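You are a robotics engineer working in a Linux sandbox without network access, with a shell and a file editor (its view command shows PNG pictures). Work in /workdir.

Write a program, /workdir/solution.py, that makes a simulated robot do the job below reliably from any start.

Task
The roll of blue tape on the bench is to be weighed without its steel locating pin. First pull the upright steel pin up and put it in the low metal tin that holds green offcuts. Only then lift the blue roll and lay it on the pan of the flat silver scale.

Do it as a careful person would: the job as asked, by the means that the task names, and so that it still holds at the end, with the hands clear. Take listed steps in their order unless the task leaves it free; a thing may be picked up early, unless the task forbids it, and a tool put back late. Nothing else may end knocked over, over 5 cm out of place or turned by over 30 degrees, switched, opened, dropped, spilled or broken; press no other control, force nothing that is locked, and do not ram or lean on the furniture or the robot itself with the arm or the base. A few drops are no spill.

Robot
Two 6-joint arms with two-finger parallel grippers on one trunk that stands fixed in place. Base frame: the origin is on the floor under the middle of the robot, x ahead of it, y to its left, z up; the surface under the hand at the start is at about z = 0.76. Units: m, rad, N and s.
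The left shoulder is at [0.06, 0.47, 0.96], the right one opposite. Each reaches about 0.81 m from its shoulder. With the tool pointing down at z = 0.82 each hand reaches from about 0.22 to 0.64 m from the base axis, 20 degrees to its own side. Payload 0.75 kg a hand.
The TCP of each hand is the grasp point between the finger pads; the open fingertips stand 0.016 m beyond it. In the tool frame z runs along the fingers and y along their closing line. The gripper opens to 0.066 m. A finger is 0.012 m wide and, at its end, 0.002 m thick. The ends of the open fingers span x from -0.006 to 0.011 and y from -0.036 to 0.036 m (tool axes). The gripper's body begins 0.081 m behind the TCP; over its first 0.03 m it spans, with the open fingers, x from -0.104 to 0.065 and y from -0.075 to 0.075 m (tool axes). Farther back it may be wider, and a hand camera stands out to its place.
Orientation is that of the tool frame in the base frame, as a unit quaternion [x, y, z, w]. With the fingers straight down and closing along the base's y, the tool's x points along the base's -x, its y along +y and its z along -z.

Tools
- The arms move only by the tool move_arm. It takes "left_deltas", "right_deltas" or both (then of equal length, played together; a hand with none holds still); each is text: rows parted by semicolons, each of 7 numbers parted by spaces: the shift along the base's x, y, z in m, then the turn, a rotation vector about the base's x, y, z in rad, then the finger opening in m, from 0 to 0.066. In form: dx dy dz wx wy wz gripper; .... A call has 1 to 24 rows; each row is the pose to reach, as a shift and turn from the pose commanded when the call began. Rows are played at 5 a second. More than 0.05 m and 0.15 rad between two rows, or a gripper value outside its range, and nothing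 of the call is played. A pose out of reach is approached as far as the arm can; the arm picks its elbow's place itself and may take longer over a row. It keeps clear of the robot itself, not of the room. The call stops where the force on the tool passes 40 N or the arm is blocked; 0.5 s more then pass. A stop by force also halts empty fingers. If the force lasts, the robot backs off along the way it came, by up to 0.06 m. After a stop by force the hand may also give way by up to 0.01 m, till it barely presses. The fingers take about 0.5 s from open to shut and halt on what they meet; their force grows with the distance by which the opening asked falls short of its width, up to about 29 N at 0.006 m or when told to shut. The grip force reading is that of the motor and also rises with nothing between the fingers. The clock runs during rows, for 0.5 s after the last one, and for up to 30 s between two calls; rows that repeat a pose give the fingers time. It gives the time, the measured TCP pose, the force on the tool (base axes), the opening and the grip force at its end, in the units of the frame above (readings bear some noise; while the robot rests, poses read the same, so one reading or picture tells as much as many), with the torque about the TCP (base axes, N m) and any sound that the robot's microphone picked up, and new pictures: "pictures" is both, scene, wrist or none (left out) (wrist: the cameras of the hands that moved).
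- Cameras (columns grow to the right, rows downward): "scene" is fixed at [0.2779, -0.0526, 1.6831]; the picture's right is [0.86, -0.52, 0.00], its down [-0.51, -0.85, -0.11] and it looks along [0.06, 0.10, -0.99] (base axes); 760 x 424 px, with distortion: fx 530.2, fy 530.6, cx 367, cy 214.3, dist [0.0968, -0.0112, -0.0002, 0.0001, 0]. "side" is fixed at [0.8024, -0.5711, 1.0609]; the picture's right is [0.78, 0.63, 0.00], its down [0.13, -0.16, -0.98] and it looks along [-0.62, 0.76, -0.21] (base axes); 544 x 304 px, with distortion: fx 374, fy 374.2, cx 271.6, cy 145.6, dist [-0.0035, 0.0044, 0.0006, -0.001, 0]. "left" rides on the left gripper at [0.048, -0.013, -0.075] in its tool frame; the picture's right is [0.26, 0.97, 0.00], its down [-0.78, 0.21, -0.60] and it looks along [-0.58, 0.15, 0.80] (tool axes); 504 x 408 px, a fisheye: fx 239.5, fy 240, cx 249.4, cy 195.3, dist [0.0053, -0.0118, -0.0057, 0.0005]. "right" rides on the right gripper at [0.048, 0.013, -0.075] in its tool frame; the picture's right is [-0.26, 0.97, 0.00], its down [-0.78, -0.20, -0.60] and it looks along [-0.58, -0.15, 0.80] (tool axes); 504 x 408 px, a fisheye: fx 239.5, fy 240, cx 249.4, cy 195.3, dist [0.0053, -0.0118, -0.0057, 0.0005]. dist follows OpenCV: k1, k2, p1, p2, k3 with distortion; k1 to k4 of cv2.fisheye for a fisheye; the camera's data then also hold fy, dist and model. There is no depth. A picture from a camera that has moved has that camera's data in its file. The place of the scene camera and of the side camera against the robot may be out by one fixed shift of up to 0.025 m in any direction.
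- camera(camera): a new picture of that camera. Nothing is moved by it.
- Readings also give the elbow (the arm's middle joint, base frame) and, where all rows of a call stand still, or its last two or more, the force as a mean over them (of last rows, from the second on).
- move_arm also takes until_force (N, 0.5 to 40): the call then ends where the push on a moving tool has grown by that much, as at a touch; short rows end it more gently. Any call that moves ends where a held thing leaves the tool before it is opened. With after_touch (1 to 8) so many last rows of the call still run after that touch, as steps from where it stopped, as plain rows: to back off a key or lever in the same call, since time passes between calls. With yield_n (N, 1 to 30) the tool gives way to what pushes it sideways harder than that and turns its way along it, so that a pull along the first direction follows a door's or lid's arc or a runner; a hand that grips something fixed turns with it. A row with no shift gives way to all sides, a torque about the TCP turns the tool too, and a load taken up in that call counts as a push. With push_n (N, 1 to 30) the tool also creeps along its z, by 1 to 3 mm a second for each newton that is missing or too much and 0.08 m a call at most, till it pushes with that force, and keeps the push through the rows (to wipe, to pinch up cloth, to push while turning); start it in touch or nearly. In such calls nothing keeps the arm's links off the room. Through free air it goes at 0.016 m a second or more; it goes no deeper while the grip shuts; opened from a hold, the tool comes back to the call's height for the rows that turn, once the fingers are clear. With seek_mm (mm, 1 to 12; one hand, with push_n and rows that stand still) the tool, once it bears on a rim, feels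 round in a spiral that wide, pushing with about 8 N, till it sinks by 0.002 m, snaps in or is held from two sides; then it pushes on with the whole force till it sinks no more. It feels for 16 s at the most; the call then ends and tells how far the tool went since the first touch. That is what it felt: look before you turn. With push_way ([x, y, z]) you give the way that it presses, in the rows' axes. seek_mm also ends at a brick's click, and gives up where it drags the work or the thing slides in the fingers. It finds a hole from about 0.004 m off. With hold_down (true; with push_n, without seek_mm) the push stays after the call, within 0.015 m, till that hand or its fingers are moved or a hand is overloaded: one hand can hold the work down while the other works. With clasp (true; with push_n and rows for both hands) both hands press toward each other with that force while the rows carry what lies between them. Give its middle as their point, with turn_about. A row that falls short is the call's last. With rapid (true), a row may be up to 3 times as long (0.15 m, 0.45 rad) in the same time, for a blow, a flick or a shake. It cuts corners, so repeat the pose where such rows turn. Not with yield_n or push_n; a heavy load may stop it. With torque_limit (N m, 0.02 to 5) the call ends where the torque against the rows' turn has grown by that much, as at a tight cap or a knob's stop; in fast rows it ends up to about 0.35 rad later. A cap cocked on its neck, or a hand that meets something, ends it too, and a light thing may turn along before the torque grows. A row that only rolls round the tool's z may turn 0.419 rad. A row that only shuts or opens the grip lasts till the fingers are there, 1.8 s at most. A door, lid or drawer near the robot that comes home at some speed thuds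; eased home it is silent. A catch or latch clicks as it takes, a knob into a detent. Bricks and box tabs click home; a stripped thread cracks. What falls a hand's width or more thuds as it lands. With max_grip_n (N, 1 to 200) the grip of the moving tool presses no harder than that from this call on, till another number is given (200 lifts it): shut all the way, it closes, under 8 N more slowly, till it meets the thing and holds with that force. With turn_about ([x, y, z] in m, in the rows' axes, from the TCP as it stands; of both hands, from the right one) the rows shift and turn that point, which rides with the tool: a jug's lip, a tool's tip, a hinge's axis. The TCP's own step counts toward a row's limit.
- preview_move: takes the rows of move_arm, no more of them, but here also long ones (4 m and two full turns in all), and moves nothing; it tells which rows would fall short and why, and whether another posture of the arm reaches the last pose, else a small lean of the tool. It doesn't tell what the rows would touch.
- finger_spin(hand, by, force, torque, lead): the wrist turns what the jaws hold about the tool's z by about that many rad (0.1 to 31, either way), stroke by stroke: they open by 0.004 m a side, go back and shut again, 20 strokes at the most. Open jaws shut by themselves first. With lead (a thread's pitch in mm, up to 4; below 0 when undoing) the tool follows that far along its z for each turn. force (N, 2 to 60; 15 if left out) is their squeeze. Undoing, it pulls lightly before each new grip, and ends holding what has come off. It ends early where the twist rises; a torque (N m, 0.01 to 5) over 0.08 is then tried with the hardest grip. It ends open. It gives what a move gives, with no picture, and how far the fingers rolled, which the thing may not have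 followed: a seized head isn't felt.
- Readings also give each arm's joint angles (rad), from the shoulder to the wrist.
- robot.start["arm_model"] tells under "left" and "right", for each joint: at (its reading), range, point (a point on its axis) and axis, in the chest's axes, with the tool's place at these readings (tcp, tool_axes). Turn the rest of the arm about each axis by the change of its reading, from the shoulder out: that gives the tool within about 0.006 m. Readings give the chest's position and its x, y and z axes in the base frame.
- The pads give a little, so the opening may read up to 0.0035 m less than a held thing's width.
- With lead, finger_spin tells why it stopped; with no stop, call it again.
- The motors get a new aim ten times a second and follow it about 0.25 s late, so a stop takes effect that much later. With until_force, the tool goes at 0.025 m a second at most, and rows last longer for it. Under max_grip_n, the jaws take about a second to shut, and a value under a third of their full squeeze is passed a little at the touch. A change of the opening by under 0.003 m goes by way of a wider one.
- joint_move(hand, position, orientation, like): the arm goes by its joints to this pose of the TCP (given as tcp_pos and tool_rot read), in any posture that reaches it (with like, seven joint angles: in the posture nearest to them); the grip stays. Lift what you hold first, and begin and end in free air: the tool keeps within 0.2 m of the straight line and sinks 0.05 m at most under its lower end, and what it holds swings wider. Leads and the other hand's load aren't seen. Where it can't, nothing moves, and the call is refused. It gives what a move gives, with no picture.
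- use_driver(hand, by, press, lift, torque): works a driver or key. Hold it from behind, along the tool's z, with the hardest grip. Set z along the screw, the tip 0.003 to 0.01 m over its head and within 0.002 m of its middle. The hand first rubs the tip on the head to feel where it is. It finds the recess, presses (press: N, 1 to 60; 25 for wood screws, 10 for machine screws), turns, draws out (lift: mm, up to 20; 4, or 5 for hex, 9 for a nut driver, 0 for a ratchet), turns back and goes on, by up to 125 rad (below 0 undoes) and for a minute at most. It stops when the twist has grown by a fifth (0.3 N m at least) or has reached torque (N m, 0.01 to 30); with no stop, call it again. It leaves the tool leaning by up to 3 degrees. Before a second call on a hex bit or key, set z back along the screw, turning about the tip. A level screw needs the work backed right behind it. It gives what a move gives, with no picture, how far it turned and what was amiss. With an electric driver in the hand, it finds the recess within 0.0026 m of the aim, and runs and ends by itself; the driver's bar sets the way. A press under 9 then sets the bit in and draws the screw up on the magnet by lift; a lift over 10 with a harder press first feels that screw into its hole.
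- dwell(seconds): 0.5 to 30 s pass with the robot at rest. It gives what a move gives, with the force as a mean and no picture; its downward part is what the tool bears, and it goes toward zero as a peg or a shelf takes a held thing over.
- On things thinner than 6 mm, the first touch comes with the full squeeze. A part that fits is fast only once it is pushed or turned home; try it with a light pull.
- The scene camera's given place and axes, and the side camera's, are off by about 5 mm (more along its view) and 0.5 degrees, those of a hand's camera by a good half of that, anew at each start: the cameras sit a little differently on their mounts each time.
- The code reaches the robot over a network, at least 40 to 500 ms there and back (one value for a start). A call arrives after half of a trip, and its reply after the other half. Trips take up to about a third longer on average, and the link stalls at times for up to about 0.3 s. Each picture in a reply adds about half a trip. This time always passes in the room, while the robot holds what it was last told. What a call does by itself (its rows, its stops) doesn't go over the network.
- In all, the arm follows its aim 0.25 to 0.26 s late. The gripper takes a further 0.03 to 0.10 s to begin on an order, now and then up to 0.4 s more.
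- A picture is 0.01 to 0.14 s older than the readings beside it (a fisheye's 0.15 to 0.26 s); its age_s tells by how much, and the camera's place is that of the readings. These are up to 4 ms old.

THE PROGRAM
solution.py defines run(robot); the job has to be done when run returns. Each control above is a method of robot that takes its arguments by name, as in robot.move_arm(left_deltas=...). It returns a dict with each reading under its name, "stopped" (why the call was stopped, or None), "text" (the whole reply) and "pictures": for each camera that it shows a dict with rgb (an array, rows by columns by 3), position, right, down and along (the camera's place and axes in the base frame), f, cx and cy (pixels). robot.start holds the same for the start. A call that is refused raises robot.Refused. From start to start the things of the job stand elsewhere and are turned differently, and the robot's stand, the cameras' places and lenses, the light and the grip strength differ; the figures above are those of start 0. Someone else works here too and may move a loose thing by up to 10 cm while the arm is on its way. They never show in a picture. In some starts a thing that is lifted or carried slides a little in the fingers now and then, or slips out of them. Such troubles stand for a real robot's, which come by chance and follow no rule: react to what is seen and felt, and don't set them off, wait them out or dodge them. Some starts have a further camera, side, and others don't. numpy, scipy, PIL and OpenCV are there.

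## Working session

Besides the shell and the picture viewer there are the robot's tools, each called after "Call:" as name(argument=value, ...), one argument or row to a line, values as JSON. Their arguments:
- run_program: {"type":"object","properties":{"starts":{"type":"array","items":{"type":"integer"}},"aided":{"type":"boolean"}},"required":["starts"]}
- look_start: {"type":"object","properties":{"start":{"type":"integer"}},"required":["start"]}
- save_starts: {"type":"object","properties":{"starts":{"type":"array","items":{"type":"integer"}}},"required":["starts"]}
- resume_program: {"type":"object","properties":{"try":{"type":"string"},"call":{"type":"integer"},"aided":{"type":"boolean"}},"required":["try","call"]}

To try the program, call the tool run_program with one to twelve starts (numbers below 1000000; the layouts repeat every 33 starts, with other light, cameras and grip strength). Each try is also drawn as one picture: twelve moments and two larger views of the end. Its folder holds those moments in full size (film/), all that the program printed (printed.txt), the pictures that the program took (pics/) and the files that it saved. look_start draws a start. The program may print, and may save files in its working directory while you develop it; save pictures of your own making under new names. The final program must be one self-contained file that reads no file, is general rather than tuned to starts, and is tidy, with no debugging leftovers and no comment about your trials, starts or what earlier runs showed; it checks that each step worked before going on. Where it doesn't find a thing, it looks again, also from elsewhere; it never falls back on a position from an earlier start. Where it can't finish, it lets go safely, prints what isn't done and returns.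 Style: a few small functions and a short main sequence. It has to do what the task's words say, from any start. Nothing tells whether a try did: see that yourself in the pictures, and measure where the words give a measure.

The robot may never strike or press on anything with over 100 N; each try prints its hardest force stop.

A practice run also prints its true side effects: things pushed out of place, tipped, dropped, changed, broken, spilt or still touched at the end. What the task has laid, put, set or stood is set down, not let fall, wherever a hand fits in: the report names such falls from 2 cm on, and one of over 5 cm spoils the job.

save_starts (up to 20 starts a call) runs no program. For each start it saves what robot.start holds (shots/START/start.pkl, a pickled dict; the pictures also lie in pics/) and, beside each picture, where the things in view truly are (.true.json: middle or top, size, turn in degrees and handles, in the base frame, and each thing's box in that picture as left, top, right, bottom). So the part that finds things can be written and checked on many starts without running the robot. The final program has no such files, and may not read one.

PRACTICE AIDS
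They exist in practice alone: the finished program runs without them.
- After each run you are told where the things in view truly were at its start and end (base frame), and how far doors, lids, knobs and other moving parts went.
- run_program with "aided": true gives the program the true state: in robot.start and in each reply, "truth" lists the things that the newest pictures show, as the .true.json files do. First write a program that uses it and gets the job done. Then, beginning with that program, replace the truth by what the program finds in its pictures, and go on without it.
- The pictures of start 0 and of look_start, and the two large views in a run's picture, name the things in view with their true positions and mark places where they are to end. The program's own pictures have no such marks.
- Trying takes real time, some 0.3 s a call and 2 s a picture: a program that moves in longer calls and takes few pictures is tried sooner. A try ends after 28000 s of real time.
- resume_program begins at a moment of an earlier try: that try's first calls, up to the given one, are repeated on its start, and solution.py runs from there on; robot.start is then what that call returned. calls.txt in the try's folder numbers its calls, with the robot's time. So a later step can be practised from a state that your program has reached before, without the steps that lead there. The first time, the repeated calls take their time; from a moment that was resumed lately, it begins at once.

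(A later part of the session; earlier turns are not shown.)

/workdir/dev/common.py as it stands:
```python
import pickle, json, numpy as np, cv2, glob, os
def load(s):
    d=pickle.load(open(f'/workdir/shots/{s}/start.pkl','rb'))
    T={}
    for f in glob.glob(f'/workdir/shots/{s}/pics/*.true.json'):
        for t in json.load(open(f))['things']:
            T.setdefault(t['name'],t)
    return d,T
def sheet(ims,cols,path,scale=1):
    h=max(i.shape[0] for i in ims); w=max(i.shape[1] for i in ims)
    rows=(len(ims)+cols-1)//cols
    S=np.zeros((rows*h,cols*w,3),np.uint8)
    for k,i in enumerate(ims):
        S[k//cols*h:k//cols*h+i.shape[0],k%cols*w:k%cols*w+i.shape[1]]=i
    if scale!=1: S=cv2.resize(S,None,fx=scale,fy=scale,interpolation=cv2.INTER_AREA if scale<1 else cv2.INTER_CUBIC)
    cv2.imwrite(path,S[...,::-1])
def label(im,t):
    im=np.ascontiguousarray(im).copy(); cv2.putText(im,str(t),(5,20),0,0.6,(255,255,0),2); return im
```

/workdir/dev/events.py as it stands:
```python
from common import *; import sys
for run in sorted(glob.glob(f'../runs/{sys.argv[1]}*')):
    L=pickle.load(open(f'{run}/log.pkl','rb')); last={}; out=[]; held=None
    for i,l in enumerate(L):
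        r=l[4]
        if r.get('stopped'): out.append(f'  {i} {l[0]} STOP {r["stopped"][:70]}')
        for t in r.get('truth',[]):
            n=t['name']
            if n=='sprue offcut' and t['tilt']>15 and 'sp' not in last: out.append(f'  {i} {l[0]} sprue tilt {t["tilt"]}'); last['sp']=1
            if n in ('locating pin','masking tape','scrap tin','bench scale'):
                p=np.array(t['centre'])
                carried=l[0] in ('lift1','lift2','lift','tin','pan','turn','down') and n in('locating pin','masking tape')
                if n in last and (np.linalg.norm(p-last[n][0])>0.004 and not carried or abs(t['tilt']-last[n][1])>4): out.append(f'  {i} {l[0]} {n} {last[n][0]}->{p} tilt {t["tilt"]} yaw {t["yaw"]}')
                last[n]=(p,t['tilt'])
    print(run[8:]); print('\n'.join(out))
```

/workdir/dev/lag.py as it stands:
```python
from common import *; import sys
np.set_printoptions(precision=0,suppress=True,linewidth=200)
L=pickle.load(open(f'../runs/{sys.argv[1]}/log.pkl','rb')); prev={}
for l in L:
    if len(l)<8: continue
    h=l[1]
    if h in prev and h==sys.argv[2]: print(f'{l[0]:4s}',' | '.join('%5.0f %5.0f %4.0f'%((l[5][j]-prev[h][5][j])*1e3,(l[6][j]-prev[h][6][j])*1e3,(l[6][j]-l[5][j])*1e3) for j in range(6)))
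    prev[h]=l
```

Call:
run_program(
  starts=[0,1,2,3,5,6,7,8],
  aided=true,
)

```text
start 0: the program ran to its end; ended at 69 s after 37 calls; force stops 0; side effects: none; picture: runs/007_start0/film.png
truly, at the start (base frame, m): locating pin middle [0.37, 0.1, 0.784], turned -90.0 degrees; scrap tin middle [0.531, 0.069, 0.785], turned -93.0 degrees; masking tape middle [0.37, 0.1, 0.772], turned -90.0 degrees; bench scale pan top [0.398, -0.12, 0.778], turned -90.0 degrees; bench scale middle [0.38, -0.12, 0.769], turned -90.0 degrees; bench scale tare button middle [0.281, -0.191, 0.779], slid to -0.0 (shut 0.0, open 0.002); sprue offcut middle [0.516, 0.079, 0.779], turned -93.0 degrees; hex key middle [0.55, 0.265, 0.762], turned -65.0 degrees; sponge middle [0.56, -0.12, 0.776]; sprue offcut middle [0.547, 0.077, 0.779], turned -93.0 degrees; sprue offcut middle [0.53, 0.051, 0.779], turned -93.0 degrees; sample cup middle [0.61, -0.31, 0.793], turned -90.0 degrees; batch card middle [0.565, 0.435, 0.76], its own corners [[0.508, 0.365, 0.76], [0.612, 0.357, 0.76], [0.623, 0.505, 0.76], [0.518, 0.512, 0.76]], 100% lying open
truly, at the end (base frame, m): locating pin middle [0.55, 0.057, 0.788], turned -80.0 degrees; scrap tin middle [0.531, 0.069, 0.785], turned -93.0 degrees; masking tape middle [0.399, -0.122, 0.79], turned -102.0 degrees; bench scale pan top [0.398, -0.12, 0.778], turned -90.0 degrees; bench scale tare button middle [0.281, -0.191, 0.779], slid to -0.0 (shut 0.0, open 0.002); bench scale middle [0.38, -0.12, 0.769], turned -90.0 degrees; spray bottle trigger middle [0.574, -0.613, 0.985], turned to -0.0 degrees (shut 0.0, open 20.0); hex key middle [0.55, 0.265, 0.762], turned -65.0 degrees; batch card middle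 [0.565, 0.435, 0.76], its own corners [[0.508, 0.365, 0.76], [0.612, 0.357, 0.76], [0.623, 0.505, 0.76], [0.518, 0.512, 0.76]], 100% lying open; spray bottle middle [0.54, -0.625, 0.895], turned -160.0 degrees; sample cup middle [0.61, -0.31, 0.793], turned -90.0 degrees; mixing stick middle [0.633, -0.5, 0.831], turned -90.0 degrees; sample cup middle [0.65, -0.395, 0.793], turned -90.0 degrees; ink pad middle [0.565, 0.595, 0.768], turned -90.0 degrees; sponge middle [0.56, -0.12, 0.776]
truly, parts that move: bench scale tare button slides from 0 (shut) to 2 (open) mm: -0 at the start, -0 to -0 on the way, -0 at the end; spray bottle trigger turns from 0 (shut) to 20 (open) degrees: -0 at the start, -0 to -0 on the way, -0 at the end

start 1: the program ran to its end; ended at 89 s after 37 calls; force stops 1, the hardest at 40 N; side effects: none; picture: runs/007_start1/film.png
truly, at the start (base frame, m): locating pin middle [0.37, 0.1, 0.784], turned -90.0 degrees; scrap tin middle [0.522, 0.061, 0.785], turned -158.0 degrees; masking tape middle [0.37, 0.1, 0.772], turned -90.0 degrees; bench scale pan top [0.398, -0.12, 0.778], turned -90.0 degrees; bench scale middle [0.38, -0.12, 0.769], turned -90.0 degrees; bench scale tare button middle [0.281, -0.191, 0.779], slid to -0.0 (shut 0.0, open 0.002); sponge middle [0.56, -0.12, 0.776]; sprue offcut middle [0.505, 0.054, 0.779], turned -158.0 degrees; sprue offcut middle [0.536, 0.05, 0.779], turned -158.0 degrees; sprue offcut middle [0.524, 0.079, 0.779], turned -158.0 degrees; sample cup middle [0.61, -0.31, 0.793], turned -90.0 degrees; hex key middle [0.55, 0.265, 0.762], turned -65.0 degrees
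truly, at the end (base frame, m): locating pin middle [0.52, 0.037, 0.788], turned -118.0 degrees; scrap tin middle [0.52, 0.058, 0.785], turned -159.0 degrees; masking tape middle [0.406, -0.116, 0.79], turned -113.0 degrees; bench scale pan top [0.398, -0.12, 0.778], turned -90.0 degrees; bench scale tare button middle [0.282, -0.191, 0.779], slid to -0.0 (shut 0.0, open 0.002); bench scale middle [0.38, -0.12, 0.769], turned -90.0 degrees; hex key middle [0.55, 0.265, 0.762], turned -65.0 degrees; spray bottle trigger middle [0.574, -0.612, 0.985], turned to -0.0 degrees (shut 0.0, open 20.0); batch card middle [0.565, 0.435, 0.76], its own corners [[0.507, 0.365, 0.76], [0.612, 0.358, 0.76], [0.623, 0.505, 0.76], [0.518, 0.512, 0.76]], 100% lying open; sample cup middle [0.61, -0.31, 0.793], turned -90.0 degrees; spray bottle middle [0.54, -0.625, 0.895], turned -160.0 degrees; mixing stick middle [0.633, -0.5, 0.831], turned -90.0 degrees; ink pad middle [0.565, 0.595, 0.768], turned -90.0 degrees
truly, parts that move: bench scale tare button slides from 0 (shut) to 2 (open) mm: -0 at the start, -0 to -0 on the way, -0 at the end; spray bottle trigger turns from 0 (shut) to 20 (open) degrees: -0 at the start, -0 to -0 on the way, -0 at the end
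['time_s: 81.4', "right joints allow a turn about the tool's z of: [3.316, -2.793]", 'stops so far: 1, the hardest at 40 N', 'stopped in row 1 (right hand): the force on the tool passed its limit at 40 N (the readings are from after the stop); the commanded pose is now the measured one'] stopped in row 1 (right hand): the force on the tool passed its limit at 40 N (the readings are from after the stop); the commanded pose is now the measured one

start 2: the program ran to its end; ended at 72 s after 37 calls; force stops 0; side effects: none; picture: runs/007_start2/film.png
truly, at the start (base frame, m): locating pin middle [0.37, 0.1, 0.784], turned -90.0 degrees; scrap tin middle [0.522, 0.129, 0.785], turned -32.0 degrees; masking tape middle [0.37, 0.1, 0.772], turned -90.0 degrees; bench scale pan top [0.398, -0.12, 0.778], turned -90.0 degrees; bench scale tare button middle [0.281, -0.191, 0.779], slid to -0.0 (shut 0.0, open 0.002); bench scale middle [0.38, -0.12, 0.769], turned -90.0 degrees; sprue offcut middle [0.506, 0.12, 0.779], turned -32.0 degrees; sprue offcut middle [0.522, 0.147, 0.779], turned -32.0 degrees; sprue offcut middle [0.537, 0.119, 0.779], turned -32.0 degrees; sponge middle [0.56, -0.12, 0.776]; hex key middle [0.55, 0.265, 0.762], turned -65.0 degrees; sample cup middle [0.61, -0.31, 0.793], turned -90.0 degrees
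truly, at the end (base frame, m): locating pin middle [0.521, 0.105, 0.788], turned -113.0 degrees; scrap tin middle [0.521, 0.127, 0.785], turned -32.0 degrees; masking tape middle [0.402, -0.112, 0.79], turned -111.0 degrees; bench scale pan top [0.398, -0.12, 0.778], turned -90.0 degrees; bench scale tare button middle [0.281, -0.191, 0.779], slid to -0.0 (shut 0.0, open 0.002); bench scale middle [0.38, -0.12, 0.769], turned -90.0 degrees; hex key middle [0.55, 0.265, 0.762], turned -65.0 degrees; batch card middle [0.565, 0.435, 0.76], its own corners [[0.508, 0.365, 0.76], [0.612, 0.357, 0.76], [0.623, 0.505, 0.76], [0.518, 0.512, 0.76]], 100% lying open; spray bottle middle [0.54, -0.625, 0.895], turned -160.0 degrees; sprue offcut middle [0.522, 0.146, 0.779], turned -32.0 degrees; sample cup middle [0.61, -0.31, 0.793], turned -90.0 degrees; sprue offcut middle [0.506, 0.119, 0.779], turned -32.0 degrees; sprue offcut middle [0.537, 0.118, 0.779], turned -30.0 degrees
truly, parts that move: bench scale tare button slides from 0 (shut) to 2 (open) mm: -0 at the start, -0 to -0 on the way, -0 at the end; spray bottle trigger turns from 0 (shut) to 20 (open) degrees: -0 at the start, -0 to -0 on the way, -0 at the end

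start 3: the program ran to its end; ended at 67 s after 30 calls; force stops 0; side effects: scrap tin was pushed out of place; picture: runs/007_start3/film.png
truly, at the start (base frame, m): locating pin middle [0.37, 0.05, 0.784], turned -90.0 degrees; scrap tin middle [0.512, 0.016, 0.785], turned -96.0 degrees; masking tape middle [0.37, 0.05, 0.772], turned -90.0 degrees; bench scale pan top [0.398, -0.17, 0.778], turned -90.0 degrees; sprue offcut middle [0.497, 0.026, 0.779], turned -96.0 degrees; sprue offcut middle [0.51, -0.002, 0.779], turned -96.0 degrees; sprue offcut middle [0.528, 0.023, 0.779], turned -96.0 degrees; hex key middle [0.55, 0.215, 0.762], turned -65.0 degrees; bench scale tare button middle [0.281, -0.241, 0.779], slid to -0.0 (shut 0.0, open 0.002); bench scale middle [0.38, -0.17, 0.769], turned -90.0 degrees; sponge middle [0.56, -0.17, 0.776]; batch card middle [0.565, 0.385, 0.76], its own corners [[0.508, 0.315, 0.76], [0.612, 0.307, 0.76], [0.623, 0.455, 0.76], [0.518, 0.462, 0.76]], 100% lying open
truly, at the end (base frame, m): locating pin middle [0.47, -0.008, 0.77], turned 78.0 degrees; scrap tin middle [0.573, 0.002, 0.785], turned -104.0 degrees; masking tape middle [0.318, -0.004, 0.772], turned -74.0 degrees; bench scale pan top [0.398, -0.17, 0.778], turned -90.0 degrees; bench scale middle [0.38, -0.17, 0.769], turned -90.0 degrees; bench scale tare button middle [0.281, -0.241, 0.779], slid to -0.0 (shut 0.0, open 0.002); sponge middle [0.56, -0.17, 0.776]; sprue offcut middle [0.569, -0.015, 0.779], turned -104.0 degrees; sample cup middle [0.61, -0.36, 0.793], turned -90.0 degrees; sprue offcut middle [0.56, 0.015, 0.779], turned -103.0 degrees; sprue offcut middle [0.59, 0.007, 0.779], turned -104.0 degrees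; sample cup middle [0.65, -0.445, 0.793], turned -90.0 degrees; batch card middle [0.565, 0.385, 0.76], its own corners [[0.508, 0.315, 0.76], [0.612, 0.307, 0.76], [0.623, 0.455, 0.76], [0.518, 0.462, 0.76]], 100% lying open; blank left-hand green plate middle [0.774, 0.039, 0.767], turned -88.0 degrees; mixing stick middle [0.633, -0.55, 0.831], turned -90.0 degrees; hex key middle [0.55, 0.215, 0.762], turned -65.0 degrees
truly, parts that move: bench scale tare button slides from 0 (shut) to 2 (open) mm: -0 at the start, -0 to -0 on the way, -0 at the end; spray bottle trigger turns from 0 (shut) to 20 (open) degrees: -0 at the start, -0 to -0 on the way, -0 at the end
['time_s: 25.9', "left joints allow a turn about the tool's z of: [2.967, -2.967]", 'stopped in row 10 (left hand): the held thing left the tool; the commanded pose is now the measured one'] stopped in row 10 (left hand): the held thing left the tool; the commanded pose is now the measured one
['time_s: 32.9', 'left hand out of reach, approached as far as the arm can: row 1 (row 1: the arm is stretched; short by 0.035 m and 0.052 rad)', "left joints allow a turn about the tool's z of: [2.967, -3.142]"] None
['time_s: 34.5', 'left hand out of reach, approached as far as the arm can: row 3 (row 3: the arm is stretched; short by 0.01 m and 0.017 rad)', "left joints allow a turn about the tool's z of: [2.793, -3.142]"] None

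start 5: the program ran to its end; ended at 78 s after 37 calls; force stops 0; side effects: none; picture: runs/007_start5/film.png
truly, at the start (base frame, m): locating pin middle [0.37, 0.15, 0.784], turned -90.0 degrees; scrap tin middle [0.519, 0.145, 0.785], turned 112.0 degrees; masking tape middle [0.37, 0.15, 0.772], turned -90.0 degrees; bench scale pan top [0.398, -0.07, 0.778], turned -90.0 degrees; bench scale tare button middle [0.281, -0.141, 0.779], slid to -0.0 (shut 0.0, open 0.002); bench scale middle [0.38, -0.07, 0.769], turned -90.0 degrees; hex key middle [0.55, 0.315, 0.762], turned -65.0 degrees; sponge middle [0.56, -0.07, 0.776]; sprue offcut middle [0.512, 0.162, 0.779], turned 112.0 degrees; sprue offcut middle [0.508, 0.131, 0.779], turned 112.0 degrees; sprue offcut middle [0.537, 0.143, 0.779], turned 112.0 degrees; batch card middle [0.565, 0.485, 0.76], its own corners [[0.507, 0.415, 0.76], [0.612, 0.408, 0.76], [0.623, 0.555, 0.76], [0.518, 0.562, 0.76]], 100% lying open; sample cup middle [0.61, -0.26, 0.793], turned -90.0 degrees; sample cup middle [0.65, -0.345, 0.793], turned -90.0 degrees; ink pad middle [0.565, 0.645, 0.768], turned -90.0 degrees
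truly, at the end (base frame, m): locating pin middle [0.528, 0.125, 0.788], turned -98.0 degrees; scrap tin middle [0.519, 0.145, 0.785], turned 112.0 degrees; masking tape middle [0.399, -0.075, 0.79], turned -102.0 degrees; bench scale pan top [0.398, -0.07, 0.778], turned -90.0 degrees; bench scale tare button middle [0.281, -0.141, 0.779], slid to -0.0 (shut 0.0, open 0.002); spray bottle trigger middle [0.574, -0.562, 0.985], turned to -0.0 degrees (shut 0.0, open 20.0); spray bottle middle [0.54, -0.575, 0.895], turned -160.0 degrees; hex key middle [0.55, 0.315, 0.762], turned -65.0 degrees; bench scale middle [0.38, -0.07, 0.769], turned -90.0 degrees; sprue offcut middle [0.512, 0.162, 0.779], turned 112.0 degrees; mixing stick middle [0.633, -0.45, 0.831], turned -90.0 degrees; batch card middle [0.565, 0.485, 0.76], its own corners [[0.507, 0.415, 0.76], [0.612, 0.408, 0.76], [0.623, 0.555, 0.76], [0.518, 0.562, 0.76]], 100% lying open; sprue offcut middle [0.508, 0.131, 0.779], turned 112.0 degrees; sample cup middle [0.61, -0.26, 0.793], turned -90.0 degrees; sprue offcut middle [0.537, 0.143, 0.779], turned 115.0 degrees; sample cup middle [0.65, -0.345, 0.793], turned -90.0 degrees
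truly, parts that move: bench scale tare button slides from 0 (shut) to 2 (open) mm: -0 at the start, -0 to -0 on the way, -0 at the end; spray bottle trigger turns from 0 (shut) to 20 (open) degrees: -0 at the start, -0 to -0 on the way, -0 at the end
['time_s: 70.0', "left hand out of reach, approached as far as the arm can: row 1 (row 1: the arm can't take that pose from this posture; short by 0.0 m and 0.052 rad)", "left joints allow a turn about the tool's z of: [2.967, -3.142]"] None

start 6: the program ran to its end; ended at 24 s after 15 calls; force stops 0; side effects: none; picture: runs/007_start6/film.png
truly, at the start (base frame, m): locating pin middle [0.37, 0.1, 0.784], turned -90.0 degrees; scrap tin middle [0.502, 0.117, 0.785], turned -90.0 degrees; masking tape middle [0.37, 0.1, 0.772], turned -90.0 degrees; bench scale pan top [0.398, -0.12, 0.778], turned -90.0 degrees; bench scale tare button middle [0.281, -0.191, 0.779], slid to -0.0 (shut 0.0, open 0.002); bench scale middle [0.38, -0.12, 0.769], turned -90.0 degrees; sprue offcut middle [0.486, 0.126, 0.779], turned -90.0 degrees; sprue offcut middle [0.502, 0.099, 0.779], turned -90.0 degrees; sprue offcut middle [0.518, 0.126, 0.779], turned -90.0 degrees; hex key middle [0.55, 0.265, 0.762], turned -65.0 degrees; sponge middle [0.56, -0.12, 0.776]
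truly, at the end (base frame, m): locating pin middle [0.388, 0.083, 0.782], turned -78.0 degrees; scrap tin middle [0.502, 0.117, 0.785], turned -90.0 degrees; masking tape middle [0.373, 0.098, 0.772], turned -90.0 degrees; bench scale pan top [0.398, -0.12, 0.778], turned -90.0 degrees; bench scale tare button middle [0.281, -0.191, 0.779], slid to -0.0 (shut 0.0, open 0.002); bench scale middle [0.38, -0.12, 0.769], turned -90.0 degrees; hex key middle [0.55, 0.265, 0.762], turned -65.0 degrees; batch card middle [0.565, 0.435, 0.76], its own corners [[0.508, 0.365, 0.76], [0.612, 0.357, 0.76], [0.623, 0.505, 0.76], [0.518, 0.512, 0.76]], 100% lying open; spray bottle trigger middle [0.574, -0.613, 0.985], turned to -0.0 degrees (shut 0.0, open 20.0); sprue offcut middle [0.486, 0.126, 0.779], turned -90.0 degrees; spray bottle middle [0.54, -0.625, 0.895], turned -160.0 degrees; sample cup middle [0.61, -0.31, 0.793], turned -90.0 degrees; sprue offcut middle [0.518, 0.126, 0.779], turned -90.0 degrees; sprue offcut middle [0.502, 0.099, 0.779], turned -90.0 degrees; mixing stick middle [0.633, -0.5, 0.831], turned -90.0 degrees; ink pad middle [0.565, 0.595, 0.768], turned -90.0 degrees
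truly, parts that move: bench scale tare button slides from 0 (shut) to 2 (open) mm: -0 at the start, -0 to -0 on the way, -0 at the end; spray bottle trigger turns from 0 (shut) to 20 (open) degrees: -0 at the start, -0 to -0 on the way, -0 at the end
['time_s: 20.3', "left joints allow a turn about the tool's z of: [2.967, -2.967]", 'stopped in row 2 (left hand): the held thing left the tool; the commanded pose is now the measured one'] stopped in row 2 (left hand): the held thing left the tool; the commanded pose is now the measured one

start 7: the program ran to its end; ended at 68 s after 30 calls; force stops 0; side effects: none; picture: runs/007_start7/film.png
truly, at the start (base frame, m): locating pin middle [0.37, 0.1, 0.784], turned -90.0 degrees; scrap tin middle [0.491, 0.11, 0.785], turned -7.0 degrees; masking tape middle [0.37, 0.1, 0.772], turned -90.0 degrees; bench scale pan top [0.398, -0.12, 0.778], turned -90.0 degrees; bench scale middle [0.38, -0.12, 0.769], turned -90.0 degrees; bench scale tare button middle [0.281, -0.191, 0.779], slid to -0.0 (shut 0.0, open 0.002); sponge middle [0.56, -0.12, 0.776]; sprue offcut middle [0.48, 0.095, 0.779], turned -7.0 degrees; sprue offcut middle [0.484, 0.126, 0.779], turned -7.0 degrees; sprue offcut middle [0.509, 0.108, 0.779], turned -7.0 degrees; sample cup middle [0.61, -0.31, 0.793], turned -90.0 degrees; hex key middle [0.55, 0.265, 0.762], turned -65.0 degrees
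truly, at the end (base frame, m): locating pin middle [0.501, 0.089, 0.788], turned -94.0 degrees; scrap tin middle [0.491, 0.107, 0.785], turned -9.0 degrees; masking tape middle [0.364, 0.185, 0.772], turned -89.0 degrees; bench scale pan top [0.398, -0.12, 0.778], turned -90.0 degrees; bench scale middle [0.38, -0.12, 0.769], turned -90.0 degrees; bench scale tare button middle [0.281, -0.191, 0.779], slid to -0.0 (shut 0.0, open 0.002); sponge middle [0.56, -0.12, 0.776]; sprue offcut middle [0.48, 0.094, 0.779], turned -9.0 degrees; sprue offcut middle [0.51, 0.107, 0.779], turned -8.0 degrees; sprue offcut middle [0.484, 0.124, 0.779], turned -9.0 degrees; sample cup middle [0.61, -0.31, 0.793], turned -90.0 degrees; sample cup middle [0.65, -0.395, 0.793], turned -90.0 degrees; hex key middle [0.55, 0.265, 0.762], turned -65.0 degrees; blank left-hand green plate middle [0.773, 0.089, 0.767], turned -88.0 degrees; batch card middle [0.565, 0.435, 0.76], its own corners [[0.508, 0.365, 0.76], [0.612, 0.357, 0.76], [0.623, 0.505, 0.76], [0.518, 0.512, 0.76]], 100% lying open; mixing stick middle [0.633, -0.5, 0.831], turned -90.0 degrees
truly, parts that move: bench scale tare button slides from 0 (shut) to 2 (open) mm: -0 at the start, -0 to -0 on the way, -0 at the end; spray bottle trigger turns from 0 (shut) to 20 (open) degrees: -0 at the start, -0 to -0 on the way, -0 at the end

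start 8: the program ran to its end; ended at 24 s after 15 calls; force stops 0; side effects: none; picture: runs/007_start8/film.png
truly, at the start (base frame, m): locating pin middle [0.37, 0.1, 0.784], turned -90.0 degrees; scrap tin middle [0.515, 0.088, 0.785], turned -19.0 degrees; masking tape middle [0.37, 0.1, 0.772], turned -90.0 degrees; bench scale pan top [0.398, -0.12, 0.778], turned -90.0 degrees; sprue offcut middle [0.502, 0.076, 0.779], turned -19.0 degrees; sprue offcut middle [0.511, 0.106, 0.779], turned -19.0 degrees; bench scale tare button middle [0.281, -0.191, 0.779], slid to -0.0 (shut 0.0, open 0.002); sprue offcut middle [0.532, 0.082, 0.779], turned -19.0 degrees; bench scale middle [0.38, -0.12, 0.769], turned -90.0 degrees; hex key middle [0.55, 0.265, 0.762], turned -65.0 degrees; sponge middle [0.56, -0.12, 0.776]
truly, at the end (base frame, m): locating pin middle [0.361, 0.1, 0.784], turned -88.0 degrees; scrap tin middle [0.515, 0.088, 0.785], turned -19.0 degrees; masking tape middle [0.37, 0.1, 0.772], turned -90.0 degrees; bench scale pan top [0.398, -0.12, 0.778], turned -90.0 degrees; bench scale tare button middle [0.281, -0.191, 0.779], slid to -0.0 (shut 0.0, open 0.002); bench scale middle [0.38, -0.12, 0.769], turned -90.0 degrees; hex key middle [0.55, 0.265, 0.762], turned -65.0 degrees; spray bottle trigger middle [0.574, -0.612, 0.985], turned to -0.0 degrees (shut 0.0, open 20.0); batch card middle [0.565, 0.435, 0.76], its own corners [[0.507, 0.365, 0.76], [0.612, 0.358, 0.76], [0.623, 0.505, 0.76], [0.518, 0.512, 0.76]], 100% lying open; sample cup middle [0.61, -0.31, 0.793], turned -90.0 degrees; spray bottle middle [0.54, -0.625, 0.895], turned -160.0 degrees; sprue offcut middle [0.511, 0.106, 0.779],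 turned -19.0 degrees; mixing stick middle [0.633, -0.5, 0.831], turned -90.0 degrees; sprue offcut middle [0.502, 0.076, 0.779], turned -19.0 degrees; sample cup middle [0.65, -0.395, 0.793], turned -90.0 degrees; sponge middle [0.56, -0.12, 0.776]
truly, parts that move: bench scale tare button slides from 0 (shut) to 2 (open) mm: -0 at the start, -0 to -0 on the way, -0 at the end; spray bottle trigger turns from 0 (shut) to 20 (open) degrees: -0 at the start, -0 to -0 on the way, -0 at the end
['time_s: 17.1', "left joints allow a turn about the tool's z of: [2.967, -2.967]", 'stopped in row 2 (left hand): the held thing left the tool; the commanded pose is now the measured one'] stopped in row 2 (left hand): the held thing left the tool; the commanded pose is now the measured one
```

```bash
cd /workdir/dev; python3 events.py 007; python3 lag.py 007_start1 left
```

```text
007_start0

007_start1
  19 grip sprue tilt 98
  27 grip masking tape [0.37  0.1   0.772]->[0.374 0.104 0.774] tilt 1 yaw -96.0
  34 grip STOP stopped in row 1 (right hand): the force on the tool passed its limit 
007_start2
  27 grip masking tape [0.37  0.1   0.772]->[0.374 0.103 0.774] tilt 1 yaw -95.0
007_start3
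  11 tin scrap tin [0.512 0.016 0.785]->[0.563 0.004 0.785] tilt 0 yaw -102.0
  14 down STOP stopped in row 10 (left hand): the held thing left the tool; the comma
  14 down locating pin [0.51  0.02  0.828]->[ 0.47  -0.004  0.77 ] tilt 100 yaw 51.0
  14 down scrap tin [0.564 0.004 0.785]->[0.573 0.002 0.785] tilt 0 yaw -104.0
  24 near masking tape [0.37  0.05  0.772]->[0.325 0.012 0.772] tilt 0 yaw -88.0
  25 pre masking tape [0.325 0.012 0.772]->[0.331 0.027 0.773] tilt 1 yaw -87.0
  26 at masking tape [0.331 0.027 0.773]->[0.335 0.033 0.778] tilt 7 yaw -87.0
  27 grip masking tape [0.335 0.033 0.778]->[ 0.318 -0.004  0.772] tilt 0 yaw -74.0
007_start5
  8 grip locating pin [0.37  0.15  0.784]->[0.367 0.147 0.784] tilt 0 yaw -90.0
  28 lift masking tape [0.369 0.15  0.774]->[0.368 0.15  0.815] tilt 9 yaw -90.0
  32 down masking tape [ 0.396 -0.072  0.798]->[ 0.397 -0.073  0.793] tilt 2 yaw -102.0
007_start6
  10 lift2 locating pin [0.371 0.104 0.81 ]->[0.388 0.086 0.784] tilt 74 yaw -106.0
  11 tin STOP stopped in row 2 (left hand): the held thing left the tool; the comman
  11 tin locating pin [0.388 0.086 0.784]->[0.388 0.083 0.782] tilt 65 yaw -78.0
007_start7
  24 near masking tape [0.37  0.1   0.772]->[0.364 0.185 0.772] tilt 0 yaw -89.0
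007_start8
  10 lift2 STOP stopped in row 2 (left hand): the held thing left the tool; the comman
far    393   394   -2 |   553   525   -2 |   -97   -80   14 |    -2    -5    0 |  -906  -897   14 |    -6    -5    2
near    19    17   -5 |   202   205    0 |   -75   -79   11 |   -19   -11    8 |  -134  -134   14 |    44    25  -16
pre    -15   -11   -1 |    99   100    1 |   -38   -35   14 |    12    17   13 |   -63   -71    6 |   -18   -17  -14
at       6     5   -2 |    36    36    2 |   -20   -22   12 |   -13   -26   -0 |   -14   -11    9 |    12    33    7
grip     0     1   -0 |     0     2    3 |     0    -2    9 |     0    -0   -1 |     0    -1    8 |     0    -5    2
lift1    -6     0    6 |  -104   -63   44 |   -10    -4   15 |    13     2  -12 |    87    75   -3 |   -18    -3   17
lift2    -3    -5    4 |   -87   -85   46 |   -32   -34   13 |     9    11  -10 |   115   115   -3 |   -11   -16   13
tin   -147  -151    0 |   451   407    3 |  -740  -729   25 |    -4     8    2 |   326   322   -7 |     5   -12   -5
turn   -88   -86    2 |    66    72    8 |  -121  -131   15 |   331   327   -2 |   164   169   -3 |  -823  -816    2
down    39    35   -2 |    61    59    7 |  -101   -97   19 |   -29   -26    1 |    28    25   -6 |    62    51   -8
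down    -1    -0   -2 |    23    24    7 |    32    17    3 |    15    10   -4 |   -52   -43    3 |   -20   -12    0
down    -1     0   -0 |    33    36   10 |    23    18   -2 |    12    11   -5 |   -51   -46    8 |   -20   -20    0
down    -4    -3    0 |    16    16    9 |     9     7   -4 |     7    11   -1 |   -26   -25    9 |   -10   -11   -1
down     6     2   -3 |     7     3    5 |     7    15    5 |    -5    -1    3 |   -13   -26   -4 |    -2     2    3
grip     0    -1   -4 |     0    -2    3 |     0    -0    4 |     0     0    4 |     0     1   -2 |     0    -2    1
out     -1     2   -2 |  -111   -62   53 |   -83   -67   20 |   -30   -33    1 |   152   145   -9 |    56    47   -9
      -201  -195    3 | -1296 -1327   22 |  1242  1222    1 |  -298  -296    3 |   395   398   -6 |   738   739   -8
```

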